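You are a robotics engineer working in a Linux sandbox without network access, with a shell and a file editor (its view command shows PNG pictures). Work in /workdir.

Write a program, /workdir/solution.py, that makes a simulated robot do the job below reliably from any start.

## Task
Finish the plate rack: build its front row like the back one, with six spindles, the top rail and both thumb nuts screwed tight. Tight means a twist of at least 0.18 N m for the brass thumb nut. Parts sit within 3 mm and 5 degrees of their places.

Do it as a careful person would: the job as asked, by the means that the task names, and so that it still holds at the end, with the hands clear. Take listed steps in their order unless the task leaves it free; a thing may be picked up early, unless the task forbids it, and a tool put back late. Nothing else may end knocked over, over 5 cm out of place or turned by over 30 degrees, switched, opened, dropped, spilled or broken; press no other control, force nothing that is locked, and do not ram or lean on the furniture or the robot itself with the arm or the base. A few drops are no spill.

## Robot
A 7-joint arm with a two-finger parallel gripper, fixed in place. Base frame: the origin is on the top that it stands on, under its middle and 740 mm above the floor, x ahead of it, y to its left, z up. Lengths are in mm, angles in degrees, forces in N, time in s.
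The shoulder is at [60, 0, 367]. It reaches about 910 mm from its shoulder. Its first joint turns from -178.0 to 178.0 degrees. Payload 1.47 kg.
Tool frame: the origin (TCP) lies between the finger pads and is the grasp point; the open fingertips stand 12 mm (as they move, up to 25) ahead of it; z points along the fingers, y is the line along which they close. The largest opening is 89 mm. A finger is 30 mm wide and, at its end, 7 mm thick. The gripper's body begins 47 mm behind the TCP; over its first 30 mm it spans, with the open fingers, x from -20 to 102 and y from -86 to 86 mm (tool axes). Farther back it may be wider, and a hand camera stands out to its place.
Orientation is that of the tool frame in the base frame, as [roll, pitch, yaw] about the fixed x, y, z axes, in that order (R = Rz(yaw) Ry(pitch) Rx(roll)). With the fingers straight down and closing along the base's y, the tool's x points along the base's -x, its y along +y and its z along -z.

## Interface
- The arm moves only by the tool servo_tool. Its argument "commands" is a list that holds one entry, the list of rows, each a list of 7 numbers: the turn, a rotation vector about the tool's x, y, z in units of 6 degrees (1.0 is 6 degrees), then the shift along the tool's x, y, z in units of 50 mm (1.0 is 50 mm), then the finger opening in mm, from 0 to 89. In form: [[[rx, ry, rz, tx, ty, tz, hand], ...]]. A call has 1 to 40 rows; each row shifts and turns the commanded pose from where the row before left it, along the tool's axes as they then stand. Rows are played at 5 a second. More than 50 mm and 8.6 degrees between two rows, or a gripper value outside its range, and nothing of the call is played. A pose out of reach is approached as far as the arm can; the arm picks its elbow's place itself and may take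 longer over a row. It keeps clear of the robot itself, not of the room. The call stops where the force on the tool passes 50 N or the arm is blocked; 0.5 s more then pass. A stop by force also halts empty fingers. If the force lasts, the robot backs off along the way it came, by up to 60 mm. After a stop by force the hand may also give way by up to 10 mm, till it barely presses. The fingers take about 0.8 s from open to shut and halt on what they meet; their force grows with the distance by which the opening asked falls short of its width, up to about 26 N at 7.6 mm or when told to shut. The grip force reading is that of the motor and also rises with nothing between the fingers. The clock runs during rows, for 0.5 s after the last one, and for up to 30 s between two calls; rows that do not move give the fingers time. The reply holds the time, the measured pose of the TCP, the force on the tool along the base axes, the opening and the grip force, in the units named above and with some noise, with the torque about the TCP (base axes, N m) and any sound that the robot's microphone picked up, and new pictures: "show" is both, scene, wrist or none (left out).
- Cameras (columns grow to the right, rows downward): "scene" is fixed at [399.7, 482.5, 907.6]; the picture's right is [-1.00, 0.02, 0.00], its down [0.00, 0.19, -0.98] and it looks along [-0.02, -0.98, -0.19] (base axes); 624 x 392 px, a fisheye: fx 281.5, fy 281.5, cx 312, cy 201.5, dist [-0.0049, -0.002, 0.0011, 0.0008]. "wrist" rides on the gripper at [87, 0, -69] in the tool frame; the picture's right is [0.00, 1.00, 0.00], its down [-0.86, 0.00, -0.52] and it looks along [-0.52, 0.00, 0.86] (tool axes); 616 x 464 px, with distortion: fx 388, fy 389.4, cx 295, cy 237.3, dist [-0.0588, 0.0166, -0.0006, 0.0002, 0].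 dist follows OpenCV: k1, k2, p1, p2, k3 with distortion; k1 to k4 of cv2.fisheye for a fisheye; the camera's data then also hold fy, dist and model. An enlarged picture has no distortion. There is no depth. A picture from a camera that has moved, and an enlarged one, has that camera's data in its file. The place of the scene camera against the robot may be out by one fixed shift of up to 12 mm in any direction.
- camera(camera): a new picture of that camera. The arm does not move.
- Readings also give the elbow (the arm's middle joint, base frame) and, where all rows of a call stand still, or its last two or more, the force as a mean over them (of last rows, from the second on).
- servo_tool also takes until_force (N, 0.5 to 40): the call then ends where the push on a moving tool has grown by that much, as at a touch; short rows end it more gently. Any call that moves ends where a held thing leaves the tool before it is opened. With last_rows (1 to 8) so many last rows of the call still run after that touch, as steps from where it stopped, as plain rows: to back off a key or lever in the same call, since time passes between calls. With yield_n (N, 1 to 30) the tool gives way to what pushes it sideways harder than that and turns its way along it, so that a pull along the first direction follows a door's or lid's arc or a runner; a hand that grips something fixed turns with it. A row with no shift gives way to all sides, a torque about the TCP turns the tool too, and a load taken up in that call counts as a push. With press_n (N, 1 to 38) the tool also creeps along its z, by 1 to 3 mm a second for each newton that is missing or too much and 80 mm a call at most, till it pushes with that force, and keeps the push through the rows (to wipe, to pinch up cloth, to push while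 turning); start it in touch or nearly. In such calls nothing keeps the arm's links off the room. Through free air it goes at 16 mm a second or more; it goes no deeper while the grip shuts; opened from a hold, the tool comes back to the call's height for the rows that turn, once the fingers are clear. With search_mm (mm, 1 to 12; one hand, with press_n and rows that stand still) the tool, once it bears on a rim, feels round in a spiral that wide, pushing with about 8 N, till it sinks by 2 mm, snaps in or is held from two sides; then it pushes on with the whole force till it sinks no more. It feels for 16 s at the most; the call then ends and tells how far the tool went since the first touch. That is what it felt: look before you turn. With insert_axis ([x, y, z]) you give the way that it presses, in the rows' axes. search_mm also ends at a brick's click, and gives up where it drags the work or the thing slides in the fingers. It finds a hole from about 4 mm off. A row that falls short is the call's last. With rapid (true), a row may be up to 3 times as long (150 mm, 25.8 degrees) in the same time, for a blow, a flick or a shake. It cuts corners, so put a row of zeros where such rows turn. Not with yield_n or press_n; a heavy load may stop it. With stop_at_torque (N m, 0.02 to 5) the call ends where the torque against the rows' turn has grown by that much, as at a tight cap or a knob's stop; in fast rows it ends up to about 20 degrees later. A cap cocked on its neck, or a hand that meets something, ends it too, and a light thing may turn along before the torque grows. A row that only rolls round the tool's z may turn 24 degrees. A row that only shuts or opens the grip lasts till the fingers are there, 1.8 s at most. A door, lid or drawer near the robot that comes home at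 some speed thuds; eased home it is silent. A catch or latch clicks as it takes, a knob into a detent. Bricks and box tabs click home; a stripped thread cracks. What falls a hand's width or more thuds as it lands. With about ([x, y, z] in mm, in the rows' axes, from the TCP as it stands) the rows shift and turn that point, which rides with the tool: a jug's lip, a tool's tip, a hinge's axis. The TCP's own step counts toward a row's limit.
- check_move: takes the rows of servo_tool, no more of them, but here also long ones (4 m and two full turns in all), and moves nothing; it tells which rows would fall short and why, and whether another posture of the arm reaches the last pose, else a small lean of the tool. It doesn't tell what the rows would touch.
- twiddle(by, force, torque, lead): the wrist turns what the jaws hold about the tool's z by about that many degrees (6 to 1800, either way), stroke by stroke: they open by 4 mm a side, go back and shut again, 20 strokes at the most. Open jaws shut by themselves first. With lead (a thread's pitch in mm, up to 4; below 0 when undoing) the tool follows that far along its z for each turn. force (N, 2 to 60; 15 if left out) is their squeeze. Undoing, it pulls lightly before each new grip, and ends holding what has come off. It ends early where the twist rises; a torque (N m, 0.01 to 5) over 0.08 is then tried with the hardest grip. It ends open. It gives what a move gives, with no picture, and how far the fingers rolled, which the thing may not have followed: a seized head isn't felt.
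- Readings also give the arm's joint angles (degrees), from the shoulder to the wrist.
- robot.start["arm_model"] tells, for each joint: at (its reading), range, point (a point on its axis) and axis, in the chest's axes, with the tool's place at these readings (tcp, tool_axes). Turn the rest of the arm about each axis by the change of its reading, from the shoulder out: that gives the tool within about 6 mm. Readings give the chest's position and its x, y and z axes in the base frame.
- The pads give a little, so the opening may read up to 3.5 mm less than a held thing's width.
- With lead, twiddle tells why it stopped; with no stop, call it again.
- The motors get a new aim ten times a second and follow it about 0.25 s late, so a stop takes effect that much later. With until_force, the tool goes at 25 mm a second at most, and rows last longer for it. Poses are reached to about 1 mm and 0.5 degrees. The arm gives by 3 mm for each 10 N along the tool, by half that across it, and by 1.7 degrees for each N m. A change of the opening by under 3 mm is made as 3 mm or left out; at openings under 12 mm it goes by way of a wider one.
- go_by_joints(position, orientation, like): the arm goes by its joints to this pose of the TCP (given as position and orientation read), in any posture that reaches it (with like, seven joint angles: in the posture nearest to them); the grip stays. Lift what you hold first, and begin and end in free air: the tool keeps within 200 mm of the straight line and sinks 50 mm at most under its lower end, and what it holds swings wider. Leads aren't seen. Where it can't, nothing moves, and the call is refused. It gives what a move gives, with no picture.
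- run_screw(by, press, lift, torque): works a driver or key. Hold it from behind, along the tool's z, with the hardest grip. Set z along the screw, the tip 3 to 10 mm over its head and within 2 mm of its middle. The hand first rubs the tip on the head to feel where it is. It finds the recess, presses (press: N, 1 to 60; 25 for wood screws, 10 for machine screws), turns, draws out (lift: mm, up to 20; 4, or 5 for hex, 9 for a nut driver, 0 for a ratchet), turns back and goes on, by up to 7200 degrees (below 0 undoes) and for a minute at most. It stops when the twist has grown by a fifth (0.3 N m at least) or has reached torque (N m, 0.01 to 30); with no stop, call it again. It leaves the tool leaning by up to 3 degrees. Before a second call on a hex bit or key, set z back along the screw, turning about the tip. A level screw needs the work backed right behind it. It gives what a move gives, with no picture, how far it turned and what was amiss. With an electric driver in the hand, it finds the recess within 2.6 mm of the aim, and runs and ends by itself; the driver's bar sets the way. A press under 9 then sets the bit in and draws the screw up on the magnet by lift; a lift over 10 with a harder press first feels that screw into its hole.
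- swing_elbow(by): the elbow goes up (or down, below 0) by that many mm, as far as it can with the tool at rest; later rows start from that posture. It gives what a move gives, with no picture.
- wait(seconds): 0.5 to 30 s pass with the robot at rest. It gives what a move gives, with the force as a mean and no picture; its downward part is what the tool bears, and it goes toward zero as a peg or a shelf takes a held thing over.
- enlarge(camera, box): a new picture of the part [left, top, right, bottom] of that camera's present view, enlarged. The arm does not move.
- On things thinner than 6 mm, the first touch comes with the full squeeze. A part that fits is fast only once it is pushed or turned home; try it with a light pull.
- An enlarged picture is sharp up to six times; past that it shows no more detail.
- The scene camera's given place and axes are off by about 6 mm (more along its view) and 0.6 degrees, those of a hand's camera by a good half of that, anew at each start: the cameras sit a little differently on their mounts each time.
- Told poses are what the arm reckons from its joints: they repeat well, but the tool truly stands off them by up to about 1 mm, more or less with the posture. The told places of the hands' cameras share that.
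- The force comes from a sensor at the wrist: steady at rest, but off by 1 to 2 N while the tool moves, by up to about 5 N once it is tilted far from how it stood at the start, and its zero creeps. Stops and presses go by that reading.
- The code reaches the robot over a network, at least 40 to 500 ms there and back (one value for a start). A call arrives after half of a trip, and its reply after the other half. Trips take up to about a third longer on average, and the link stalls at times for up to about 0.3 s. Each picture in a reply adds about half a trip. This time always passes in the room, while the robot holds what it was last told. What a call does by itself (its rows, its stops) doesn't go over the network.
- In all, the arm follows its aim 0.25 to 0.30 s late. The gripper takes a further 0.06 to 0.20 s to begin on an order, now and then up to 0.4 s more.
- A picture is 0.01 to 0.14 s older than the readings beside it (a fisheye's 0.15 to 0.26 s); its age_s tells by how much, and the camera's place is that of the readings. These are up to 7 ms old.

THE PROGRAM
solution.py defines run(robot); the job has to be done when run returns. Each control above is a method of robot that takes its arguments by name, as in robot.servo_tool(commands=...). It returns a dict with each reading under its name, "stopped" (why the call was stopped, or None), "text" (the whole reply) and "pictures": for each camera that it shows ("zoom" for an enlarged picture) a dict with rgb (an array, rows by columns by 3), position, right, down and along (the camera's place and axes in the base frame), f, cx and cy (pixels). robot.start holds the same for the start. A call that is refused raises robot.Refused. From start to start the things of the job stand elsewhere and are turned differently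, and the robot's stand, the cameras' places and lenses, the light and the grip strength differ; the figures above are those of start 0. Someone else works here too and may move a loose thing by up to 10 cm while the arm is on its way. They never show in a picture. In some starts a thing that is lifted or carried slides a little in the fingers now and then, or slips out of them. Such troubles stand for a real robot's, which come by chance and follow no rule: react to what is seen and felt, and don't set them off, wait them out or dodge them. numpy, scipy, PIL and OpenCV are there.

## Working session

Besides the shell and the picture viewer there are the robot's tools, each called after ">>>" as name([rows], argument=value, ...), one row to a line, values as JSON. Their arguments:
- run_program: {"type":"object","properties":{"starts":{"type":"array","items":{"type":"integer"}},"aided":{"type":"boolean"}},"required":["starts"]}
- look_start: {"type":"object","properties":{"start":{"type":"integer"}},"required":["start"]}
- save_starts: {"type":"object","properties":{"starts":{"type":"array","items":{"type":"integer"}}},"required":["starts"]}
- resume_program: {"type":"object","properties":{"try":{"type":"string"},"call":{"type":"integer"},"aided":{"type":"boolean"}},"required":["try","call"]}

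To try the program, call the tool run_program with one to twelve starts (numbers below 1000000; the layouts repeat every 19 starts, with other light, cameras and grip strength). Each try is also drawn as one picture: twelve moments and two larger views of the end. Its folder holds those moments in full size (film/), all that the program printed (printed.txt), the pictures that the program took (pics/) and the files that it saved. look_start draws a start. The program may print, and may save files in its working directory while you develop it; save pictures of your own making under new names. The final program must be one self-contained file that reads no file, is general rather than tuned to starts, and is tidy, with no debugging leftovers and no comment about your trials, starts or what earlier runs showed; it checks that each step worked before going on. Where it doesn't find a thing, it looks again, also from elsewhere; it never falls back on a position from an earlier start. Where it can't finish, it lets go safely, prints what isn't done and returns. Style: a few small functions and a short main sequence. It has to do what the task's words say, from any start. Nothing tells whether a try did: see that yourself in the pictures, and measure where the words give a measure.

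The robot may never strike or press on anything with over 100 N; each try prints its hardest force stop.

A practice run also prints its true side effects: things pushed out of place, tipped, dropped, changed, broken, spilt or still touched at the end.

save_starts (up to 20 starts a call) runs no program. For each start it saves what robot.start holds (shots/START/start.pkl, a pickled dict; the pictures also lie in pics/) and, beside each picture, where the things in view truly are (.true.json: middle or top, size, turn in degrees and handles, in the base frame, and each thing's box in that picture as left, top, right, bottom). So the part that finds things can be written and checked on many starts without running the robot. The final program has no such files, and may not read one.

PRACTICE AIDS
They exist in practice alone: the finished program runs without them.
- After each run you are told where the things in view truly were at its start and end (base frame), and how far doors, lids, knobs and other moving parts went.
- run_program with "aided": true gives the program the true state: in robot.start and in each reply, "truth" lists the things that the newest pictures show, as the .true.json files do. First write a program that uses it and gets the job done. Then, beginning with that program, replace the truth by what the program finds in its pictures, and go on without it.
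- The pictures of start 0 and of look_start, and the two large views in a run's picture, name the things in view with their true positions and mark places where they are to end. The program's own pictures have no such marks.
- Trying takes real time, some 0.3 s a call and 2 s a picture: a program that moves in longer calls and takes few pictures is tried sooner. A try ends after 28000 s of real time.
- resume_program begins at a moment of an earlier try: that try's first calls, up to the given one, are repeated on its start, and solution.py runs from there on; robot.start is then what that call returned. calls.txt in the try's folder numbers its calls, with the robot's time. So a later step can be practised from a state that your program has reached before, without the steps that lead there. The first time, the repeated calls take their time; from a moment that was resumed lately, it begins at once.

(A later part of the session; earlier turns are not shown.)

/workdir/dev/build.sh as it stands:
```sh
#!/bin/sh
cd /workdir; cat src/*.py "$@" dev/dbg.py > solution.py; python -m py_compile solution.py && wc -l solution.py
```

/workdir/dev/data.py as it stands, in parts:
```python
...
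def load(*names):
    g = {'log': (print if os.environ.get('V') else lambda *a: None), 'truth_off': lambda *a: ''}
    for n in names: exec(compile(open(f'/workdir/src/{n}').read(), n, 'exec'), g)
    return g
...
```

```bash
cd /workdir; cp -r src dev/src_v8; for s in 160 151 170 157; do ls -d runs/04[56]_start$s; done; cat dev/calls.py dev/show.py dev/data.py dev/resume.py; grep -n "" runs/046_start160/log.txt | sed -n '/option thumb/,$p' | cut -c1-260 | head -50
```

```text
runs/046_start160
runs/045_start151
runs/046_start151
runs/046_start170
runs/046_start157
import pickle,sys
D=pickle.load(open(sys.argv[1]+'/calls.pkl','rb'))
for c in D['calls']:
    if int(sys.argv[2])<=c['n']<=int(sys.argv[3]):
        r=c['r']; print(c['n'],c['name'],c['who'][:3],r.get('time_s'),r.get('position'),r.get('orientation'),r.get('ft_force'),r.get('opening'),(r.get('stopped') or '')[:50],r.get('heard',''),[(t['centre'],t['tilt']) for t in r.get('truth',[]) if t['tilt']])
import sys; sys.path.insert(0,'dev')
from data import *
ims=[]
for a in sys.argv[1:]:
    run,ns=a.split(':'); S={s.n:s for s in shots(glob.glob('runs/'+run)[0])}
    ims+=[label(S[k].load().rgb,f"{run} {k}") for n in ns.split(",") for k in [min(S,key=lambda k:abs(k-int(n)))]]
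sheet(ims,4,w=460,h=345)
import pickle, glob, sys, os, time, numpy as np, cv2
np.set_printoptions(precision=2, suppress=True, linewidth=190)
def load(*names):
    g = {'log': (print if os.environ.get('V') else lambda *a: None), 'truth_off': lambda *a: ''}
    for n in names: exec(compile(open(f'/workdir/src/{n}').read(), n, 'exec'), g)
    return g
SRC = sorted(os.path.basename(f) for f in glob.glob('/workdir/src/*.py'))
G = load(*SRC); globals().update({k: v for k, v in G.items() if not k.startswith('__')})
class Shot: pass
def shots(run, who=None):
    D = pickle.load(open(f'{run}/calls.pkl', 'rb')); last = None; truth = []; out = []
    names = sorted((f for f in glob.glob(f'{run}/pics/*.png') if 'scene' not in f), key=lambda f: int(os.path.basename(f).split('_')[0]))
    ns = [c['n'] for c in D['calls'] if c['name'] != 'start' and set(c['pics']) - {'scene'}]
    files = dict(zip(ns[::-1], names[::-1]))
    for c in D['calls']:
        if 'position' in c['r']: last = c['r']
        if c['r'].get('truth'): truth = c['r']['truth']
        for cam, p in c['pics'].items():
            if cam == 'scene' or c['name'] == 'start' or (who and not any(w in c['who'] for w in who)): continue
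            s = Shot(); s.n, s.who, s.cam, s.r, s.truth, s.run = c['n'], c['who'], cam, last, truth, run
            s.file = files[c['n']]
            s.tool = pose(last['position']); s.tool[:3, :3] = Rotation.from_euler('xyz', last['orientation'], degrees=True).as_matrix()
            told = camera_pose(p); told[:3, 3] = (s.tool @ D['mount'])[:3, 3]
            s.load = lambda p=p, s=s, told=told: View(dict(p, rgb=cv2.imread(s.file)[..., ::-1]), told, D['correction'], s.r['opening'] if s.cam == 'wrist' else np.inf)
            out.append(s)
    return out
def true(s, name):
    return [t for t in s.truth if t['name'] == {'s': 'maple spindle', 'r': 'walnut top rail', 'n': 'brass thumb nut', 'k': 'plate rack'}[name]]
def foot(t): return upright((*t['centre'][:2], t['foot_top_z'][0]), t['yaw'])
def draw(view, T, outline, im=None, k=1, col=(0, 255, 0)):
    if im is None: im = cv2.resize(np.clip(view.rgb, 0, 255).astype(np.uint8), None, fx=k, fy=k, interpolation=cv2.INTER_CUBIC)
    if T is not None:
        for p in (view.project(apply(T, outline[0])) + .5) * k - .5: cv2.circle(im, tuple(int(v * 16) for v in np.clip(p, -9999, 9999)), 16, col, -1, cv2.LINE_AA, 4)
    return im
def sheet(ims, cols, w=616, h=464, out='/workdir/pics/m.png'):
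    M = np.zeros((h * ((len(ims) + cols - 1) // cols), w * cols, 3), np.uint8)
    for i, im in enumerate(ims):
        k = min(w / im.shape[1], h / im.shape[0]); im = cv2.resize(np.clip(im, 0, 255).astype(np.uint8), None, fx=k, fy=k, interpolation=cv2.INTER_AREA)[:h, :w]
        M[i // cols * h:i // cols * h + im.shape[0], i % cols * w:i % cols * w + im.shape[1]] = im
    cv2.imwrite(out, M[..., ::-1])
def label(im, t):
    im = np.ascontiguousarray(np.clip(im, 0, 255).astype(np.uint8)); cv2.putText(im, t, (4, int(im.shape[0] / 18)), 0, im.shape[0] / 600, (255, 0, 255), max(1, im.shape[0] // 250)); return im
"""usage: resume.py run call 'statements' -> builds a solution.py that goes on from that call"""
import sys,pickle,base64,subprocess,glob
run=glob.glob('/workdir/runs/'+sys.argv[1])[0]; D=pickle.load(open(run+'/calls.pkl','rb')); n=int(sys.argv[2])
c=[c for c in D['calls'] if c['n']==n][0]
blob=base64.b64encode(pickle.dumps((c.get('kit') or D['kit'],D['correction'],D['mount']))).decode()
body=''.join('    '+l+'\n' for l in sys.argv[3].split('\n'))
open('/workdir/dev/_resume.py','w').write(f'\n\ndef run(robot):\n    arm, kit = restore(robot, "{blob}")\n{body}')
subprocess.run(['/workdir/dev/build.sh',*sys.argv[4:],'dev/_resume.py']); print(run,c['who'],c['name'])
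67:[297 401s] option thumb nut 0 0.16 r 357.0 lean -12.0 roll -0.0 at [0. 0. 5.] span 340.0 [ 2. 27.  3.]
68:[300 406s] hover thumb nut 0.92 [0.2 0.1 0. ]
69:[310 423s] held thumb nut 0.91 [-0.2 -0.3  0. ] [ 0.   0.7 -0. ] true-seen [-0.6  0.5 -0. ] tilt 0
70:[311 423s] socket 0.86 [-0.1 -0.2  0. ]
71:[317 433s] lowered thumb nut True -0.0 [0.3, 0.1, -0.1]
72:[320 436s] confirm thumb nut 0.92 [-0.6 -0.1  0.1] true-seen [-0.3 -0.1  0.3] tilt 0
73:[324 505s]   ! twiddle ['screw', 'screw_down', 'persist']  {'fingers rolled': '1080.0'} [287.5, 257.1, 224.2] 38.8 
74:[330 579s]   ! twiddle ['screw', 'screw_down', 'persist']  {'fingers rolled': '1080.0'} [288.1, 257.3, 221.4] 38.4 
75:[336 602s]   ! twiddle ['screw', 'screw_down', 'persist'] the twist at the wrist rose to the torque asked for {'fingers rolled': '1.0'} [287.6, 256.8, 221.1] 38.4 
76:[338 633s]   ! twiddle ['screw', 'screw_down', 'persist']  {'fingers rolled': '240.0'} [286.9, 256.8, 219.9] 38.4 
77:[342 652s] recheck marks 6
78:[342 652s] recheck 6 0.02 [ 0.6 -0.3  0. ] [0.  0.  0.2]
79:[344 654s] option thumb nut 0 0.35 r 204.0 lean -24.0 roll 0.0 at [0. 0. 8.] span 242.0 [-11.  29.  -2.]
80:[347 660s] hover thumb nut 0.93 [-0.5 -0.   0. ]
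81:[351 667s] TROUBLE the fingers are empty [ 243. -143.   31.] [('rail', [-0.0, -60.0, 169.0], 0, 0), ('nut', [-147.0, -60.0, 186.0], 35, 0), ('nut', [155.0, -119.0, 8.0], 0, 0)]
82:[355 676s] recheck marks 6
83:[355 676s] recheck 6 0.03 [-0.2 -0.2 -0. ] [ 0.  0. -0.]
84:[357 677s] recheck marks 6
85:[357 677s] recheck 6 0.02 [ 0.1  0.  -0. ] [ 0.  0. -0.]
86:[371 696s] search thumb nut [ 243. -143.    0.] 4 [[155.0, -118.0, 9.0], [158.0, -118.0, 17.0], [154.0, -118.0, 2.0], [151.0, -120.0, -5.0]]
87:[385 716s] fallen thumb nut 0.73 0.7 tilt 2.0 true-seen [-0.1  0.8  0.2] tilt 0
88:[387 720s] option thumb nut 0 3.69 r 185.0 lean -24.0 roll -0.0 at [-0.  0.  8.] span 206.0 [61. 24.  2.]
89:[389 722s] option thumb nut 0 3.69 r 185.0 lean -24.0 roll -0.0 at [-0.  0.  8.] span 206.0 [61. 24.  2.]
90:[393 728s] hover thumb nut 0.96 [-0.6  0.2  0. ]
91:[395 732s] touched 6.660459771270823
92:[395 732s] TROUBLE the fingers met something on their way to the thumb nut [ 166. -118.   38.] [('rail', [-0.0, -60.0, 169.0], 0, 0), ('nut', [-147.0, -60.0, 186.0], 35, 0), ('nut', [156.0, -118.0, 8.0], 0, 0)]
93:[398 740s] recheck marks 0
94:[398 740s] recheck marks 5
95:[398 740s] recheck 5 0.39 [ -0.1 -24.5   0. ] [ 0.  0. -6.]
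96:[400 742s] recheck marks 6
97:[400 742s] recheck 6 0.53 [0.3 0.8 0. ] [0.  0.  0.2]
98:[413 758s] search thumb nut [165. -78.   0.] 4 [[145.0, 59.0, 196.0], [144.0, 58.0, 186.0]]
99:[428 780s] search thumb nut [-218.  -47.    0.] 4 [[-148.0, 58.0, 196.0], [-145.0, -60.0, 186.0], [-145.0, 60.0, 186.0], [-149.0, -61.0, 196.0]]
100:[442 799s] search thumb nut [220.  -5.   0.] 4 [[144.0, 59.0, 196.0], [-66.0, 180.0, 17.0], [138.0, 60.0, 186.0], [-65.0, 177.0, 9.0]]
101:[456 819s] fallen thumb nut 0.07 0.07 tilt 33.9 true-seen [-226.9  102.5  167.8] tilt 3
102:[469 839s] fallen thumb nut 0.25 0.25 tilt 87.7 true-seen [-311.1  329.7  -12.2] tilt 3
103:[482 861s] search thumb nut [  1. -26.   0.] 4 [[-147.0, -60.0, 186.0], [-147.0, 59.0, 186.0], [-146.0, 57.0, 196.0], [148.0, 60.0, 196.0]]
104:[494 879s] search thumb nut [-201. -226.    0.] 4 [[-148.0, -62.0, 196.0], [-146.0, -60.0, 186.0]]
105:[510 902s] search thumb nut [ 237. -184.    0.] 4 []
106:[522 922s] search thumb nut [  18. -205.    0.] 4 []
107:[538 943s] search thumb nut [-233.  113.    0.] 4 [[-148.0, 61.0, 196.0], [-146.0, 59.0, 186.0], [-149.0, -57.0, 186.0], [-158.0, -56.0, 196.0]]
108:[551 961s] fallen thumb nut 0.3 0.1 tilt 108.8 true-seen [  -6.  -150.6  -37. ] tilt 3
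109:[566 983s] fallen thumb nut 0.06 0.05 tilt 41.3 true-seen [-221.  -110.     6.3] tilt 3
110:[582 1006s] search thumb nut [205. 155.   0.] 4 [[146.0, 57.0, 196.0], [143.0, 46.0, 186.0]]
111:[598 1028s] search thumb nut [-14. 134.   0.] 4 [[-147.0, 58.0, 186.0], [-124.0, -146.0, 25.0], [-145.0, 60.0, 196.0], [-147.0, -55.0, 196.0]]
112:[611 1048s] fallen thumb nut 0.09 0.05 tilt 112.8 true-seen [ 88.   16.3 160.7] tilt 3
113:[611 1048s] TROUBLE the thumb nut was not found [-97. -85. 255.] [('spindle', [-58.0, -61.0, 95.0], -30, 3), ('spindle', [-17.0, -61.0, 97.0], -8, 3), ('spindle', [-100.0, -61.0, 93.0], -1, 3), ('spindle', [67.0, -61.0, 102.0], 59, 3), ('spindle', [25.0, -
114:[614 1056s] recheck marks 6
115:[614 1056s] recheck 6 0.58 [ 0.4 -0.   0. ] [ 0.  0. -0.]
116:[616 1057s] recheck marks 6
```

```bash
cd /workdir; export OMP_NUM_THREADS=1; python - <<'E'
import pickle
D=pickle.load(open('runs/046_start160/calls.pkl','rb'))
for c in D['calls']:
    if 344<=c['n']<=352 or 388<=c['n']<=398:
        r=c['r']; print(c['n'],c['name'],c['who'][:2],r.get('time_s'),r.get('position'),r.get('orientation'),r.get('ft_force'),r.get('ft_torque'),r.get('opening'),r.get('joint angles'),r.get('elbow'),(r.get('stopped') or '')[:50],r.get('heard',''))
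print(D['calls'][390]['kit']['rack'].round(2))
E
rm -f pics/m.png; python dev/show.py '046_start160:347,393,398,400'; ls runs/046_start160 runs/046_start160/film
```

```text
344 check_move ['can_reach', 'passable'] None None None None None None None None  
345 servo_tool ['play', 'move'] 657.9 [278.1, -163.8, 258.2] [-179.8, 23.8, -24.5] [0.3, 0.4, 0.1] [-0.06, 0.04, 0.01] 42.4 [-36.2, -13.4, 2.2, 141.3, -3.2, 75.6, -8.1] [48.1, 11.1, 664.0]  
346 servo_tool ['play', 'move'] 660.0 [212.6, -134.3, 105.0] [179.8, 23.9, -25.2] [0.3, 0.5, -0.2] [-0.06, 0.05, 0.03] 42.4 [-37.3, -0.9, 0.0, 162.1, -7.5, 42.4, -5.4] [97.9, -29.1, 660.8]  
347 camera ['look', 'take'] None None None None None None None None  
348 servo_tool ['play', 'move'] 661.7 [212.3, -134.4, 90.2] [179.8, 23.9, -25.2] [0.5, 0.5, -0.2] [-0.06, 0.08, 0.02] 42.4 [-37.3, 2.9, -0.2, 162.0, -8.3, 38.8, -4.8] [113.1, -40.9, 656.9]  
349 servo_tool ['play', 'move'] 663.0 [213.1, -134.5, 90.1] [179.8, 23.9, -25.2] [0.4, 0.4, -0.1] [-0.05, 0.06, 0.02] 42.4 [-37.3, 3.0, -0.1, 161.9, -8.2, 38.8, -4.8] [114.0, -41.0, 657.0]  
350 servo_tool ['play', 'feel_down'] 665.6 [212.7, -135.0, 44.8] [179.7, 23.9, -25.2] [0.3, 0.5, -0.3] [-0.06, 0.07, 0.02] 42.4 [-39.5, 15.1, 0.9, 160.1, -12.4, 28.6, -1.4] [159.1, -80.0, 636.0]  
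351 servo_tool ['play', 'grip'] 667.3 [212.6, -135.0, 44.8] [179.8, 23.9, -25.2] [0.3, 0.5, -0.3] [-0.07, 0.07, 0.02] 0.0 [-39.5, 15.1, 0.9, 160.1, -12.4, 28.6, -1.4] [158.1, -80.2, 635.9]  
352 servo_tool ['play', 'grip'] 668.8 [212.7, -135.0, 44.7] [179.7, 23.9, -25.2] [0.3, 0.5, -0.3] [-0.07, 0.06, 0.02] 14.0 [-39.5, 15.1, 0.9, 160.1, -12.4, 28.6, -1.4] [158.9, -79.9, 635.8]  
388 servo_tool ['play', 'grip'] 721.7 [227.1, -158.8, 257.7] [-179.8, 2.2, -104.8] [0.2, 0.4, -0.1] [-0.08, 0.03, -0.01] 42.0 [-23.6, -49.9, -21.8, 165.7, -16.1, 63.8, 74.2] [-123.8, 59.0, 593.2]  
389 check_move ['can_reach', 'passable'] None None None None None None None None  
390 servo_tool ['play', 'move'] 724.0 [235.3, -126.2, 258.1] [-180.0, 23.8, -89.8] [0.3, 0.1, -0.1] [0.0, 0.04, 0.0] 42.0 [-12.5, -39.8, -37.1, 157.4, -4.8, 72.3, 52.4] [-98.9, 2.9, 618.8]  
391 swing_elbow ['level_elbow', 'hover_over'] 725.4 [235.4, -126.5, 258.3] [-180.0, 23.8, -89.8] [0.4, 0.4, -0.1] [-0.03, 0.06, 0.0] 42.0 [-43.8, -32.1, -7.0, 157.1, 12.1, 73.5, 35.3] [-25.0, 71.9, 643.0]  
392 servo_tool ['play', 'move'] 727.7 [235.1, -57.8, 105.1] [-179.8, 24.1, -89.6] [0.2, 0.2, 0.1] [-0.01, 0.04, 0.01] 42.0 [-29.3, -10.2, -4.5, 173.6, 34.3, 35.4, 24.6] [57.9, -4.0, 664.9]  
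393 camera ['look', 'take'] None None None None None None None None  
394 servo_tool ['play', 'move'] 729.3 [235.4, -57.5, 89.8] [-179.8, 24.0, -89.6] [0.0, 0.2, 0.0] [-0.01, 0.01, -0.01] 42.0 [-27.2, -4.5, -4.7, 172.6, 40.4, 31.7, 19.6] [84.0, -17.0, 663.0]  
395 servo_tool ['play', 'feel_down'] 732.0 [235.7, -57.2, 51.6] [-179.6, 24.0, -89.6] [-1.5, -0.9, 7.7] [0.02, -0.27, -0.02] 42.0 [-25.6, 9.6, -1.8, 168.2, 59.2, 25.4, 3.4] [150.1, -45.0, 646.9] stopped in row 9: the force on the tool changed by 
396 servo_tool ['play', 'move'] 735.0 [236.6, -56.9, 263.9] [-179.8, 24.0, -89.6] [0.2, 0.3, 0.0] [-0.03, 0.04, 0.0] 42.0 [-24.0, -47.7, -15.9, 165.2, 8.4, 75.1, 53.1] [-112.9, 61.0, 601.9]  
397 servo_tool ['play', 'move'] 740.4 [336.9, 97.4, 387.5] [-179.9, -30.6, 19.6] [0.0, -0.1, -0.1] [0.02, -0.02, -0.01] 88.8 [21.3, -66.4, -1.6, 164.5, -2.2, 51.3, 1.6] [-169.9, -91.0, 532.1]  
398 camera ['look', 'look_from'] None None None None None None None None  
[[ 2.0000e-02  1.0000e+00  0.0000e+00  3.5003e+02]
 [-1.0000e+00  2.0000e-02  0.0000e+00  1.1101e+02]
 [ 0.0000e+00  0.0000e+00  1.0000e+00  1.3590e+01]
 [ 0.0000e+00  0.0000e+00  0.0000e+00  1.0000e+00]]
runs/046_start160:
calls.pkl
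calls.txt
film
film.png
log.txt
pics
printed.txt
solution.py

runs/046_start160/film:
00_0s.png
01_57s.png
02_108s.png
03_153s.png
04_240s.png
05_367s.png
06_702s.png
07_914s.png
08_1131s.png
09_1320s.png
10_1626s.png
11_1977s.png
```

View /workdir/pics/m.png

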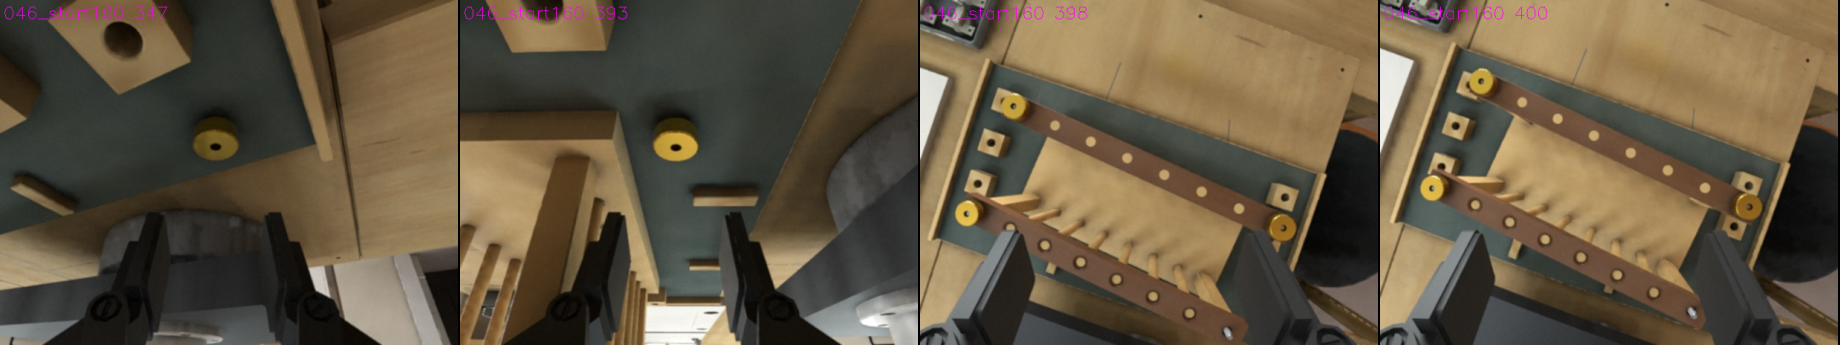

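```bash
cd /workdir; export OMP_NUM_THREADS=1; cat dev/t46.py | head -60; grep -E "option top|touched|TROUBLE|recheck [0-9]|hover top|held top|search|fallen" runs/046_start151/log.txt | cut -c1-230 | head -50
```

```text
"""offline planning on a recorded state"""
import sys,pickle,glob,time,numpy as np
sys.path.insert(0,'/workdir'); import solution as S; from solution import *
def live(v):
    if isinstance(v,str) and v[:1]=='@': return getattr(S,v[1:])
    if isinstance(v,(list,tuple)): return type(v)(live(x) for x in v)
    if isinstance(v,dict): return {live(a):live(b) for a,b in v.items()}
    return v
class Fake(S._Arm):
    def __init__(s,c,mount):
        s.reading=c['r']; s.aim=s.tool; s.mount=mount; s.opening=89; s.correction=np.eye(4); s.load=None
    def grip(s,o): s.opening=o
    def can_reach(s,goals):
        P=np.array(s.path(goals,45)); sp,ah=stretch(P); r,b,t=posture(P)[2]
        return sp.max()<640 and sp.min()>140 and b.min()>5 and b.max()<175
def state(run,n):
    D=pickle.load(open(glob.glob('/workdir/runs/'+run)[0]+'/calls.pkl','rb'))
    c=[c for c in D['calls'] if c['n']<=n and 'position' in c['r'] and 'joint angles' in c['r']][-1]
    k=[c for c in D['calls'] if c['n']<=n][-1]['kit']
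    kit=S._Kit(k['rack']); vars(kit).update(live(k)); return Fake(c,D['mount']),kit,D
if __name__=='__main__':
    arm,kit,D=state('031_start103',335)
    print([ (k.name,apply(inverse(kit.rack),T[:3,3]).round()) for k,T in kit.fallen])
    part=kit.suspect; arm.opening=23
    fr,g,sl=pinches(Spindle,part); c=sl+awkwardness(g,kit,23)
    for k in np.argsort(c)[:12]:
        balls=hand_balls(23); way=[*column(kit,g[k])[::-1],g[k]]
        cen=in_world(np.array(arm.path(way,10)),balls[:,:3])
        print(round(c[k],1),'strain',strain(g[k]).round(1),'tip',apply(inverse(kit.rack),apply(g[k],UP*25)).round(),'z',g[k][:3,2].round(2),stretch(g[k]),np.round(posture(g[k])[2]),'path',crowding(cen,*balls[:,3:].T,kit.boxes()).max().round(1))
    print([x['r'].get('text','')[:200] for x in D['calls'] if 333<=x['n']<=336])
[238 284s] recheck 6 0.04 [ 0.3  0.5 -0. ] [0. 0. 0.]
[253 304s] recheck 6 0.05 [-0.3 -0.2 -0. ] [ 0.  0. -0.]
[257 306s] option top rail 2 4.24 r 246.0 lean -24.0 roll -5.0 at [-42.  -0.   5.] span 282.0 [-13.  34. -18.]
[260 312s] hover top rail 0.8 [-0.8  0.1 -0. ]
[263 318s] touched 10.186657115796706
[263 318s] TROUBLE the fingers met something on their way to the top rail [ -52. -154.   48.] [('rail', [-1.0, -155.0, 20.0], 0, 0), ('nut', [-256.0, -142.0, 9.0], 143, 0), ('nut', [239.0, -151.0, 9.0], 0, 0)]
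[266 325s] recheck 6 0.03 [ 0.2 -0.1 -0. ] [0. 0. 0.]
[268 326s] recheck 6 0.03 [-0.2  0.1 -0. ] [ 0.  0. -0.]
[281 341s] search top rail [  -0. -155.    0.] 4 [[-2.0, -153.0, 33.0], [-0.0, -155.0, 25.0], [-1.0, -156.0, 17.0], [-2.0, -158.0, 9.0]]
[293 362s] fallen top rail 0.84 0.83 tilt 0.3 true-seen [0.3 0.3 0.5] tilt 0
[295 367s] option top rail 0 3.12 r 245.0 lean -24.0 roll 0.0 at [-42.   0.  -1.] span 276.0 [-20.  32.  -7.]
[297 368s] option top rail 0 3.12 r 245.0 lean -24.0 roll 0.0 at [-42.   0.  -1.] span 276.0 [-20.  32.  -7.]
[300 375s] hover top rail 0.79 [-0.1 -0.  -0. ]
[302 379s] touched 21.589058345722748
[302 379s] TROUBLE the fingers met something on their way to the top rail [ -53. -155.   54.] [('rail', [-1.0, -155.0, 20.0], 0, 0), ('nut', [-256.0, -142.0, 9.0], 143, 0), ('nut', [239.0, -151.0, 9.0], 0, 0)]
[305 385s] recheck 6 0.06 [ 0.5 -0.  -0. ] [0. 0. 0.]
[307 387s] recheck 6 0.04 [ 0.1  0.1 -0. ] [0. 0. 0.]
[319 400s] search top rail [  -1. -155.    0.] 4 [[-3.0, -153.0, 33.0], [-1.0, -155.0, 25.0], [-1.0, -156.0, 17.0], [-3.0, -158.0, 9.0]]
[331 422s] fallen top rail 0.86 0.86 tilt 0.3 true-seen [0.3 0.4 0.8] tilt 0
[335 427s] option top rail 2 4.25 r 246.0 lean -24.0 roll -5.0 at [-42.  -0.   5.] span 281.0 [-13.  34. -18.]
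[339 428s] option top rail 2 4.25 r 246.0 lean -24.0 roll -5.0 at [-42.  -0.   5.] span 281.0 [-13.  34. -18.]
[342 435s] hover top rail 0.78 [-0.3 -0.  -0. ]
[348 445s] touched 8.5579516532597
[348 445s] TROUBLE the fingers met something on their way to the top rail [ -53. -154.   47.] [('rail', [-2.0, -155.0, 20.0], 0, 0), ('nut', [-257.0, -142.0, 9.0], 143, 0), ('nut', [238.0, -151.0, 9.0], 0, 0)]
[351 451s] recheck 6 0.05 [-0.2  0.  -0. ] [0. 0. 0.]
[353 453s] recheck 6 0.05 [-0.1 -0.1 -0. ] [ 0.  0. -0.]
[365 466s] search top rail [  -1. -155.    0.] 4 [[-1.0, -155.0, 25.0], [-2.0, -153.0, 33.0], [-1.0, -156.0, 17.0], [-2.0, -158.0, 9.0]]
[377 488s] fallen top rail 0.85 0.84 tilt 0.5 true-seen [0.3 0.3 0.6] tilt 0
[381 493s] option top rail 2 4.24 r 246.0 lean -24.0 roll -5.0 at [-42.  -0.   5.] span 281.0 [-13.  34. -18.]
[385 494s] option top rail 2 4.24 r 246.0 lean -24.0 roll -5.0 at [-42.  -0.   5.] span 281.0 [-13.  34. -18.]
[388 502s] hover top rail 0.8 [-0.4  0.2 -0. ]
[398 518s] held top rail 0.59 [-0.7 -0.2  0. ] [ 0.  -0.1  0.4] true-seen [0.  1.7 1.5] tilt 0
[411 542s] recheck 6 0.05 [-0.2 -0.1 -0. ] [ 0.  0. -0.]
[454 769s] recheck 6 0.05 [ 0.1  0.1 -0. ] [0. 0. 0.]
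[499 1017s] recheck 6 0.02 [ 2.1  3.6 -0. ] [0.  0.  1.3]
```

```bash
cd /workdir; export OMP_NUM_THREADS=1; python - <<'E'
import pickle
D=pickle.load(open('runs/046_start151/calls.pkl','rb'))
for c in D['calls']:
    if 258<=c['n']<=264 or 298<=c['n']<=303 or 343<=c['n']<=349 or 386<=c['n']<=397:
        r=c['r']
        if 'position' in r: print(c['n'],c['who'][1],r.get('time_s'),r.get('position'),r.get('orientation'),r.get('ft_force'),r.get('ft_torque'),r.get('opening'),r.get('joint angles'),r.get('elbow'),(r.get('stopped') or '')[:130],r.get('heard',''))
print(D['calls'][260]['kit']['rack'].round(2))
E
rm -f pics/m.png; python dev/show.py '046_start151:260,300,398'; ls runs/046_start151/film
```

```text
258 move 310.6 [200.4, 265.8, 258.3] [-174.3, 23.5, 92.9] [-0.1, -0.7, 0.2] [0.1, -0.01, -0.01] 35.5 [78.0, -8.1, -11.6, 136.0, -6.7, 75.7, -21.8] [72.2, 6.9, 663.8]  
259 move 312.4 [189.3, 208.6, 131.1] [-174.4, 23.7, 92.7] [-0.2, -0.7, 0.0] [0.09, -0.02, 0.0] 35.5 [74.8, 0.0, -11.7, 153.8, -8.5, 50.0, -21.6] [84.2, 47.0, 660.0]  
261 move 313.9 [188.9, 208.8, 116.2] [-174.4, 23.7, 93.2] [-0.2, -0.7, 0.0] [0.09, -0.02, 0.0] 35.5 [74.7, 3.0, -11.4, 154.0, -8.4, 46.8, -21.9] [88.0, 62.1, 657.0]  
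262 move 315.1 [189.7, 208.0, 116.2] [-174.4, 23.7, 93.2] [-0.3, -0.4, 0.0] [0.05, -0.03, 0.02] 35.5 [74.6, 2.9, -11.5, 154.1, -8.5, 46.7, -22.0] [87.9, 61.0, 656.9]  
263 feel_down 318.1 [188.9, 207.7, 61.4] [-174.4, 23.7, 93.2] [0.0, -0.4, 0.2] [0.07, 0.0, 0.0] 35.5 [77.5, 15.4, -13.6, 153.3, -5.1, 35.2, -23.7] [100.0, 121.1, 635.8]  
264 move 320.7 [188.5, 207.9, 263.4] [-174.4, 23.7, 93.2] [-0.2, -0.7, 0.3] [0.11, -0.02, 0.01] 35.5 [78.5, -20.3, -13.6, 146.2, -10.2, 77.7, -21.1] [60.9, -54.9, 659.9]  
298 move 373.1 [186.8, 268.4, 256.8] [180.0, 23.9, 90.6] [0.3, -0.3, -0.2] [0.04, 0.04, -0.01] 34.9 [58.5, -9.8, 11.8, 138.2, -6.5, 74.0, -17.8] [50.9, 6.1, 665.0]  
299 move 374.9 [187.0, 208.8, 125.0] [-179.9, 23.9, 90.6] [0.1, -0.8, 0.0] [0.11, 0.01, -0.01] 34.9 [55.0, -0.1, 10.7, 155.6, -13.3, 47.2, -13.8] [81.2, 47.1, 660.0]  
301 move 376.2 [187.7, 209.0, 110.0] [-179.9, 23.9, 90.6] [0.1, -0.7, 0.3] [0.11, 0.02, -0.01] 34.9 [54.7, 3.2, 10.5, 155.5, -15.2, 44.2, -12.3] [91.0, 61.0, 657.2]  
302 feel_down 378.8 [187.5, 209.1, 67.2] [-179.9, 23.8, 90.6] [0.2, -0.4, -0.1] [0.05, 0.03, -0.02] 34.9 [58.6, 13.0, 5.4, 154.5, -20.0, 35.9, -7.9] [116.9, 101.9, 640.9]  
303 move 381.4 [187.2, 209.3, 263.4] [180.0, 23.8, 90.6] [0.1, -0.8, -0.2] [0.09, 0.01, -0.01] 34.9 [58.3, -21.6, 8.5, 147.9, -6.9, 75.4, -21.9] [21.9, -47.0, 659.1]  
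343 move 436.7 [190.1, 208.5, 116.1] [-174.5, 24.1, 93.0] [0.1, -0.7, 0.2] [0.1, 0.01, -0.01] 34.9 [59.3, 3.4, 3.6, 153.6, -9.7, 47.3, -20.7] [93.2, 61.1, 656.0]  
344 move 437.9 [189.4, 209.4, 116.1] [-174.5, 24.1, 93.0] [0.0, -0.6, 0.1] [0.09, 0.01, -0.01] 34.9 [59.4, 3.4, 3.7, 153.5, -9.7, 47.3, -20.6] [93.1, 62.0, 656.1]  
345 move 439.1 [189.3, 208.0, 116.9] [-174.5, 24.1, 93.0] [0.0, -0.9, -0.2] [0.11, 0.0, -0.02] 34.9 [59.3, 3.0, 3.7, 153.8, -9.6, 47.4, -20.7] [92.1, 60.0, 656.9]  
346 move 440.3 [190.3, 208.8, 116.0] [-174.5, 24.1, 93.0] [0.4, -0.8, 0.0] [0.12, 0.05, -0.04] 34.9 [59.3, 3.4, 3.7, 153.5, -9.7, 47.3, -20.7] [93.0, 61.9, 656.0]  
347 move 441.5 [189.4, 208.3, 117.1] [-174.5, 24.1, 93.0] [0.0, -0.8, -0.2] [0.09, 0.01, -0.01] 34.9 [59.3, 3.0, 3.7, 153.7, -9.6, 47.4, -20.7] [91.9, 60.1, 657.0]  
348 feel_down 444.7 [189.1, 208.3, 60.1] [-174.5, 24.1, 93.0] [-0.3, -0.5, -0.1] [0.06, -0.03, 0.0] 34.9 [63.2, 15.5, -0.8, 152.7, -11.9, 36.0, -18.3] [119.2, 115.1, 635.0]  
349 move 447.3 [189.0, 208.0, 263.3] [-174.5, 24.1, 93.0] [-0.4, -0.5, 0.3] [0.08, -0.05, 0.01] 34.9 [64.2, -19.4, 0.0, 146.0, -6.6, 77.3, -24.8] [38.9, -43.0, 661.2]  
386 move 499.9 [198.7, 265.5, 257.4] [-174.3, 23.6, 93.3] [0.0, -0.7, 0.2] [0.11, 0.0, -0.01] 34.3 [65.0, -8.0, 1.4, 136.3, -5.3, 75.5, -23.4] [64.0, 11.1, 663.8]  
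387 move 501.6 [188.7, 208.5, 131.7] [-174.3, 23.6, 93.3] [-0.1, -0.6, 0.2] [0.08, 0.0, -0.01] 34.3 [62.2, -0.2, 0.9, 153.9, -8.6, 50.0, -22.0] [83.1, 46.0, 660.0]  
389 move 502.9 [188.9, 208.8, 116.8] [-174.3, 23.6, 93.3] [-0.3, -0.3, 0.1] [0.04, -0.04, 0.01] 34.3 [62.0, 2.9, 1.0, 154.0, -9.1, 46.9, -21.4] [91.1, 60.1, 657.0]  
390 move 504.1 [189.8, 208.3, 116.7] [-174.3, 23.6, 93.3] [-0.1, -0.7, 0.2] [0.11, -0.02, 0.0] 34.3 [61.9, 2.8, 0.9, 154.1, -9.2, 46.9, -21.5] [91.0, 58.8, 657.1]  
391 move 505.3 [189.0, 208.7, 116.8] [-174.3, 23.6, 93.3] [-0.1, -0.5, -0.1] [0.06, -0.01, -0.01] 34.3 [62.0, 2.9, 1.0, 154.0, -9.1, 46.9, -21.4] [91.0, 60.1, 657.1]  
392 move 506.5 [189.4, 208.0, 116.7] [-174.3, 23.6, 93.3] [-0.1, -0.5, 0.1] [0.08, -0.01, 0.0] 34.3 [61.9, 2.8, 0.9, 154.1, -9.2, 46.9, -21.5] [91.1, 58.9, 657.0]  
393 move 507.7 [189.0, 208.8, 116.6] [-174.3, 23.6, 93.3] [-0.2, -0.6, 0.3] [0.08, -0.03, 0.0] 34.3 [62.0, 2.9, 1.0, 154.0, -9.1, 46.9, -21.4] [91.1, 59.9, 657.2]  
394 feel_down 510.9 [189.7, 209.0, 52.1] [-174.3, 23.6, 93.3] [-0.3, -0.7, 0.0] [0.09, -0.05, 0.0] 34.3 [66.0, 17.2, -3.5, 152.6, -10.4, 34.0, -19.8] [118.0, 124.0, 631.1]  
395 grip 512.3 [189.2, 208.6, 52.3] [-174.3, 23.6, 93.3] [0.0, -0.3, 0.2] [0.11, 0.0, -0.03] 28.1 [66.1, 17.1, -3.5, 152.8, -10.4, 33.9, -19.7] [118.0, 122.8, 631.9]  
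396 move 514.7 [188.8, 208.4, 132.8] [-174.3, 23.5, 93.3] [0.0, -0.4, -0.8] [0.11, 0.0, -0.01] 28.1 [65.3, -0.5, -2.1, 154.0, -8.5, 50.1, -22.1] [83.0, 43.8, 661.0]  
397 move 517.9 [281.9, 209.4, 255.3] [-179.9, 23.9, 91.0] [0.0, -0.8, -0.8] [0.16, 0.01, -0.01] 28.1 [58.4, -11.1, -4.8, 140.4, -15.9, 71.0, -29.2] [61.0, -7.1, 665.2]  
[[ 2.0000e-02  1.0000e+00  0.0000e+00  3.4358e+02]
 [-1.0000e+00  2.0000e-02  0.0000e+00  1.5832e+02]
 [ 0.0000e+00  0.0000e+00  1.0000e+00  1.2930e+01]
 [ 0.0000e+00  0.0000e+00  0.0000e+00  1.0000e+00]]
00_0s.png
01_37s.png
02_70s.png
03_96s.png
04_139s.png
05_194s.png
06_271s.png
07_381s.png
08_533s.png
09_716s.png
10_877s.png
11_1017s.png
```

View /workdir/pics/m.png

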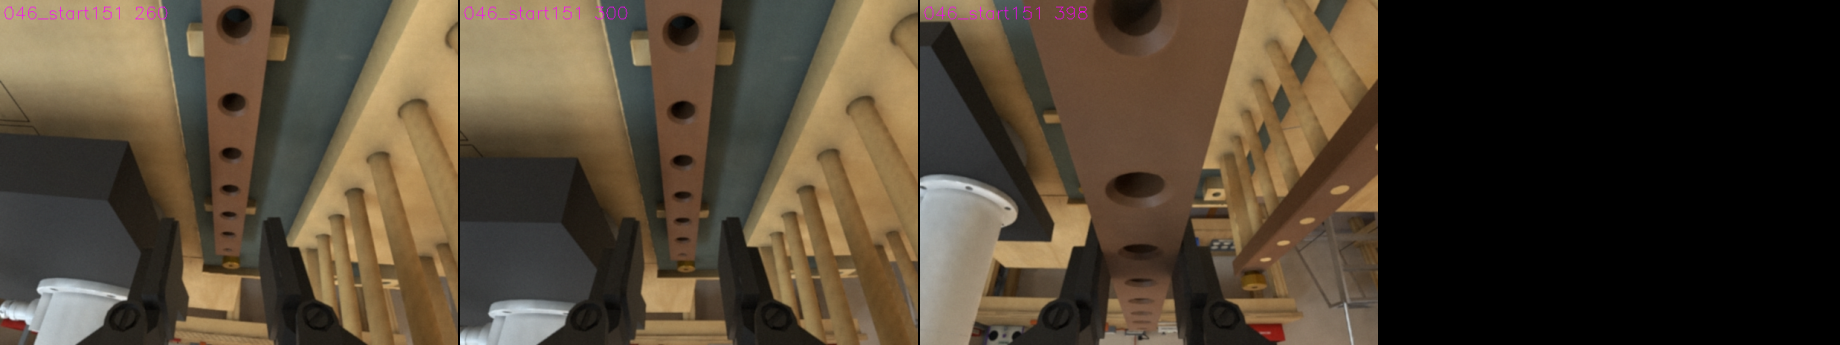

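```bash
cd /workdir; export OMP_NUM_THREADS=1; python - <<'E'
import pickle
D=pickle.load(open('runs/046_start151/calls.pkl','rb'))
for c in D['calls']:
    if c['n'] in (255,256,257,263,302,348,394,295,297):
        r=c['r']; print(c['n'],c['name'],c['args'],r.get('text')[:700],'\n')
E
grep -h "  ! " runs/04[56]*/log.txt | grep -v twiddle | cut -c1-330 | head -30
```

```text
255 check_move {} would fall short: row 21 (row 21: the arm would meet the robot's body; short by 22.0 mm and 0.0 degrees; no clear posture reaches the last pose from here; it does with the tool turned by [0.0, 14.0, -6.0] degrees about the base axes) 

256 check_move {} would fall short: row 21 (row 21: the arm would meet the robot's body; short by 14.0 mm and 0.0 degrees; no clear posture reaches the last pose from here; it does with the tool turned by [0.0, 14.0, -6.0] degrees about the base axes) 

257 check_move {} every row is in reach 

263 servo_tool {'until_force': 8} time_s: 318.1
position: [188.9, 207.7, 61.4]
orientation: [-174.4, 23.7, 93.2]
ft_force: [0.0, -0.4, 0.2]
ft_torque: [0.07, 0.0, 0.0]
opening: 35.5
finger_force: 0.0
joint angles: [77.5, 15.4, -13.6, 153.3, -5.1, 35.2, -23.7]
elbow: [100.0, 121.1, 635.8]
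out of reach, approached as far as the arm can: row 12 (row 12: the arm would meet the robot's body; short by 4.0 mm and 0.0 degrees)
joints allow a turn about the tool's z of: [220.0, 0.0]
chest position: [0.0, 0.3, 366.9]
chest axes: [[1.0, 0.0, 0.0], [0.0, 1.0, 0.0], [0.0, 0.0, 1.0]] 

295 check_move {} every row is in reach 

297 check_move {} every row is in reach 

302 servo_tool {'until_force': 8} time_s: 378.8
position: [187.5, 209.1, 67.2]
orientation: [-179.9, 23.8, 90.6]
ft_force: [0.2, -0.4, -0.1]
ft_torque: [0.05, 0.03, -0.02]
opening: 34.9
finger_force: 0.0
joint angles: [58.6, 13.0, 5.4, 154.5, -20.0, 35.9, -7.9]
elbow: [116.9, 101.9, 640.9]
out of reach, approached as far as the arm can: row 10 (row 10: the arm would meet the robot's body; short by 5.0 mm and 0.0 degrees)
joints allow a turn about the tool's z of: [160.0, 0.0]
chest position: [0.0, 0.3, 366.9]
chest axes: [[1.0, 0.0, 0.0], [0.0, 1.0, 0.0], [0.0, 0.0, 1.0]] 

348 servo_tool {'until_force': 8} time_s: 444.7
position: [189.1, 208.3, 60.1]
orientation: [-174.5, 24.1, 93.0]
ft_force: [-0.3, -0.5, -0.1]
ft_torque: [0.06, -0.03, 0.0]
opening: 34.9
finger_force: 0.1
joint angles: [63.2, 15.5, -0.8, 152.7, -11.9, 36.0, -18.3]
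elbow: [119.2, 115.1, 635.0]
out of reach, approached as far as the arm can: row 13 (row 13: the arm would meet the robot's body; short by 4.0 mm and 0.0 degrees)
joints allow a turn about the tool's z of: [160.0, 0.0]
chest position: [0.0, 0.3, 366.9]
chest axes: [[1.0, 0.0, 0.0], [0.0, 1.0, 0.0], [0.0, 0.0, 1.0]] 

394 servo_tool {'until_force': 8} time_s: 510.9
position: [189.7, 209.0, 52.1]
orientation: [-174.3, 23.6, 93.3]
ft_force: [-0.3, -0.7, 0.0]
ft_torque: [0.09, -0.05, 0.0]
opening: 34.3
finger_force: 0.1
joint angles: [66.0, 17.2, -3.5, 152.6, -10.4, 34.0, -19.8]
elbow: [118.0, 124.0, 631.1]
joints allow a turn about the tool's z of: [150.0, 0.0]
chest position: [0.0, 0.3, 366.9]
chest axes: [[1.0, 0.0, 0.0], [0.0, 1.0, 0.0], [0.0, 0.0, 1.0]] 

[300 415s]   ! servo_tool ['play', 'move', 'put_on_top'] stopped in row 5: the held thing left the tool; the commanded pose is now the measured one {} [175.7, 642.4, 194.1] 0.0 
[383 578s]   ! servo_tool ['play', 'move', 'set_down'] stopped in row 5: the held thing left the tool; the commanded pose is now the measured one {} [329.5, 195.1, 141.5] 0.0 
[317 405s]   ! servo_tool ['play', 'move', 'put_on_top'] stopped in row 10: the held thing left the tool; the commanded pose is now the measured on {'heard': 'thud'} [622.1, -266.9, 259.1] 0.0 
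[461 781s]   ! servo_tool ['play', 'move', 'lift'] stopped in row 8: the held thing left the tool; the commanded pose is now the measured one {} [685.2, -220.4, 107.2] 0.0 
[376 639s]   ! servo_tool ['play', 'feel_down', 'lower_into'] stopped in row 14: the held thing left the tool; the commanded pose is now the measured on {} [375.3, -244.6, 175.8] 0.0 
[327 395s]   ! servo_tool ['play', 'feel_down', 'close_on']  {'out of reach, approached as far as the arm can': "row 9 (row 9: the arm would meet the robot's body; short by 5.0 mm and 0.0 degrees)"} [186.7, 204.1, 72.3] 35.5 [74.3, 11.3, -9.3, 155.9, -14.3, 35.4, -12.9]
[370 456s]   ! servo_tool ['play', 'feel_down', 'close_on']  {'out of reach, approached as far as the arm can': "row 12 (row 12: the arm would meet the robot's body; short by 5.0 mm and 0.0 degrees)"} [187.6, 208.1, 62.2] 34.9 [79.2, 15.3, -14.8, 153.4, -4.6, 35.5, -24.1]
[263 318s]   ! servo_tool ['play', 'feel_down', 'close_on']  {'out of reach, approached as far as the arm can': "row 12 (row 12: the arm would meet the robot's body; short by 4.0 mm and 0.0 degrees)"} [188.9, 207.7, 61.4] 35.5 [77.5, 15.4, -13.6, 153.3, -5.1, 35.2, -23.7]
[302 379s]   ! servo_tool ['play', 'feel_down', 'close_on']  {'out of reach, approached as far as the arm can': "row 10 (row 10: the arm would meet the robot's body; short by 5.0 mm and 0.0 degrees)"} [187.5, 209.1, 67.2] 34.9 [58.6, 13.0, 5.4, 154.5, -20.0, 35.9, -7.9]
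[348 445s]   ! servo_tool ['play', 'feel_down', 'close_on']  {'out of reach, approached as far as the arm can': "row 13 (row 13: the arm would meet the robot's body; short by 4.0 mm and 0.0 degrees)"} [189.1, 208.3, 60.1] 34.9 [63.2, 15.5, -0.8, 152.7, -11.9, 36.0, -18.3]
[84 117s]   ! servo_tool ['play', 'move', 'carry_spindle'] stopped in row 6: the held thing left the tool; the commanded pose is now the measured one {} [591.6, -328.6, 207.2] 0.0 
[340 721s]   ! servo_tool ['play', 'move', 'lift'] stopped in row 7: the held thing left the tool; the commanded pose is now the measured one {} [202.9, -87.5, 106.0] 0.0 
```

```bash
cd /workdir; export OMP_NUM_THREADS=1; grep -E "option thumb|TROUBLE|fallen|regrasp|search" runs/046_start170/log.txt | cut -c1-210 | head -24; grep -E "TROUBLE|fallen|regrasp|search" runs/046_start157/log.txt | cut -c1-210 | head -20
```

```text
[292 451s] option thumb nut 0 0.13 r 439.0 lean -12.0 roll -0.0 at [0. 0. 5.] span 413.0 [13. 33. 24.]
[329 700s] option thumb nut 0 0.64 r 169.0 lean -24.0 roll -0.0 at [-0. -0.  8.] span 211.0 [-2. 25. -0.]
[340 721s] TROUBLE the fingers are empty [ 244. -144.   93.] [('rail', [1.0, -60.0, 170.0], 0, 0), ('nut', [-147.0, -60.0, 187.0], 127, 0), ('nut', [241.0, -152.0, 9.0], -1, 0)]
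[359 750s] search thumb nut [ 244. -144.    0.] 4 [[240.0, -153.0, 9.0], [241.0, -151.0, 17.0], [238.0, -154.0, 2.0], [241.0, -150.0, 25.0]]
[373 773s] fallen thumb nut 0.54 0.54 tilt 2.8 true-seen [-0.1 -0.5 -0.4] tilt 0
[375 778s] option thumb nut 0 0.63 r 169.0 lean -24.0 roll -0.0 at [-0.  0.  8.] span 210.0 [-1. 26. -0.]
[377 780s] option thumb nut 0 0.63 r 169.0 lean -24.0 roll -0.0 at [-0.  0.  8.] span 210.0 [-1. 26. -0.]
[388 800s] TROUBLE the fingers are empty [ 245. -142.   32.] [('rail', [1.0, -60.0, 170.0], 0, 0), ('nut', [-147.0, -60.0, 187.0], 127, 0), ('nut', [143.0, -140.0, 9.0], -5, 0)]
[407 831s] search thumb nut [ 245. -141.    0.] 4 [[143.0, -140.0, 9.0], [146.0, -139.0, 17.0], [140.0, -141.0, 2.0], [139.0, -143.0, -5.0]]
[420 853s] fallen thumb nut 0.41 0.42 tilt 2.7 true-seen [-0.8  0.2 -0.3] tilt 0
[432 875s] fallen thumb nut 0.26 0.16 tilt 43.1 true-seen [ -3.9  11.1 -29.1] tilt 0
[446 900s] search thumb nut [-220.  -48.    0.] 4 [[-145.0, -58.0, 186.0], [-147.0, 60.0, 186.0], [-150.0, -58.0, 196.0], [-148.0, 59.0, 196.0]]
[460 923s] search thumb nut [220. -50.   0.] 4 [[144.0, -139.0, 9.0], [142.0, -142.0, 2.0], [145.0, -138.0, 17.0], [146.0, 60.0, 186.0]]
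[473 945s] search thumb nut [ -0. -49.   0.] 4 [[147.0, 61.0, 186.0], [145.0, 61.0, 196.0], [-147.0, -59.0, 186.0], [-146.0, 59.0, 196.0]]
[486 967s] search thumb nut [-221. -228.    0.] 4 [[-148.0, -60.0, 196.0], [-147.0, -60.0, 186.0]]
[499 989s] search thumb nut [ 219. -230.    0.] 4 [[142.0, -139.0, 9.0], [145.0, -141.0, 17.0], [141.0, -139.0, 2.0], [148.0, -141.0, 25.0]]
[512 1013s] search thumb nut [  -1. -229.    0.] 4 [[143.0, -140.0, 9.0], [140.0, -140.0, 17.0], [146.0, -138.0, 2.0], [-144.0, -58.0, 186.0]]
[525 1033s] search thumb nut [-219.  112.    0.] 4 [[-153.0, -57.0, 196.0], [-144.0, -60.0, 186.0], [-145.0, 61.0, 186.0], [-150.0, 63.0, 196.0]]
[539 1055s] fallen thumb nut 0.22 0.09 tilt 110.1 true-seen [ -42.5 -142.7   17.5] tilt 0
[554 1080s] search thumb nut [221. 110.   0.] 4 [[-50.0, 43.0, -5.0], [148.0, 60.0, 186.0], [-34.0, 49.0, 9.0], [-26.0, 50.0, 17.0]]
[570 1105s] fallen thumb nut 0.13 0.05 tilt 115.8 true-seen [-105.7   96.5  196. ] tilt 0
[586 1131s] fallen thumb nut 0.17 0.06 tilt 80.6 true-seen [-107.9  113.7  177.3] tilt 0
[602 1158s] search thumb nut [  1. 111.   0.] 4 [[-146.0, 62.0, 186.0], [-144.0, 62.0, 196.0], [147.0, 61.0, 186.0], [145.0, 62.0, 196.0]]
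[616 1181s] fallen thumb nut 0.11 0.07 tilt 110.7 true-seen [ 93.1  41.  196.8] tilt 0
[84 117s] TROUBLE the fingers are empty [-191.   -2.  194.] [('spindle', [-157.0, 25.0, 71.0], -25, 38), ('rail', [-0.0, -154.0, 19.0], 0, 0), ('nut', [-240.0, -149.0, 8.0], 0, 0), ('nut', [240.0, -149.0, 8.0],
[120 162s] search spindle [-191.   -2.    0.] 4 [[-121.0, 8.0, 29.0], [-121.0, 8.0, 29.0], [-121.0, 8.0, 29.0], [-121.0, 8.0, 29.0]]
[133 180s] fallen spindle 0.35 0.06 tilt 89.6 true-seen [ 1.3 -0.  -0.7] tilt 90
[146 201s] search spindle [-220.  -50.    0.] 4 [[-121.0, 8.0, 28.0], [-121.0, 8.0, 30.0], [-122.0, 8.0, 28.0], [-121.0, 8.0, 28.0]]
[160 221s] search spindle [220. -50.   0.] 4 [[259.0, 84.0, 107.0]]
[172 239s] fallen spindle 0.33 0.12 tilt 25.6 true-seen [24.9 24.9 -9.2] tilt 0
[187 262s] search spindle [  0. -50.   0.] 4 [[-120.0, 8.0, 28.0], [-120.0, 8.0, 28.0], [-120.0, 8.0, 28.0], [-120.0, 8.0, 28.0]]
[203 285s] search spindle [-220. -230.    0.] 4 [[-121.0, 6.0, 34.0]]
[217 304s] search spindle [ 220. -230.    0.] 4 []
[232 325s] search spindle [   0. -230.    0.] 4 [[-29.0, -155.0, 102.0], [-29.0, -155.0, 103.0]]
[248 347s] fallen spindle 0.2 0.17 tilt 88.2 true-seen [   1.7 -101.2   -8. ] tilt 0
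[261 368s] search spindle [-220.  110.    0.] 4 [[-121.0, 8.0, 29.0], [-121.0, 8.0, 29.0], [-121.0, 9.0, 29.0], [-121.0, 9.0, 29.0]]
[277 391s] fallen spindle 0.23 0.1 tilt 59.5 true-seen [-23.6  -9.3 -19.8] tilt 90
[293 414s] search spindle [220. 110.   0.] 4 []
[308 437s] search spindle [  0. 110.   0.] 4 [[-121.0, 8.0, 27.0], [-121.0, 8.0, 26.0], [-129.0, 7.0, 59.0]]
[321 456s] fallen spindle 0.27 0.07 tilt 64.0 true-seen [ -8.1   1.6 -36.2] tilt 90
[321 456s] TROUBLE the spindle was not found [-91.  60. 289.] [('spindle', [-122.0, 9.0, 28.0], 106, 90), ('rail', [-0.0, -154.0, 19.0], 0, 0), ('nut', [-240.0, -149.0, 8.0], 0, 0), ('nut', [240.0, -149.0, 8.0]
[393 550s] search spindle [-240.   65.    0.] 4 [[-124.0, 8.0, 27.0], [-123.0, 8.0, 27.0], [-122.0, 9.0, 29.0], [-124.0, 8.0, 27.0]]
[406 568s] fallen spindle 0.39 0.08 tilt 89.7 true-seen [ 1.2 -0.2 -0.1] tilt 90
[420 593s] fallen spindle 0.37 0.16 tilt 89.0 true-seen [-305.8  205.7   23.1] tilt 90
```

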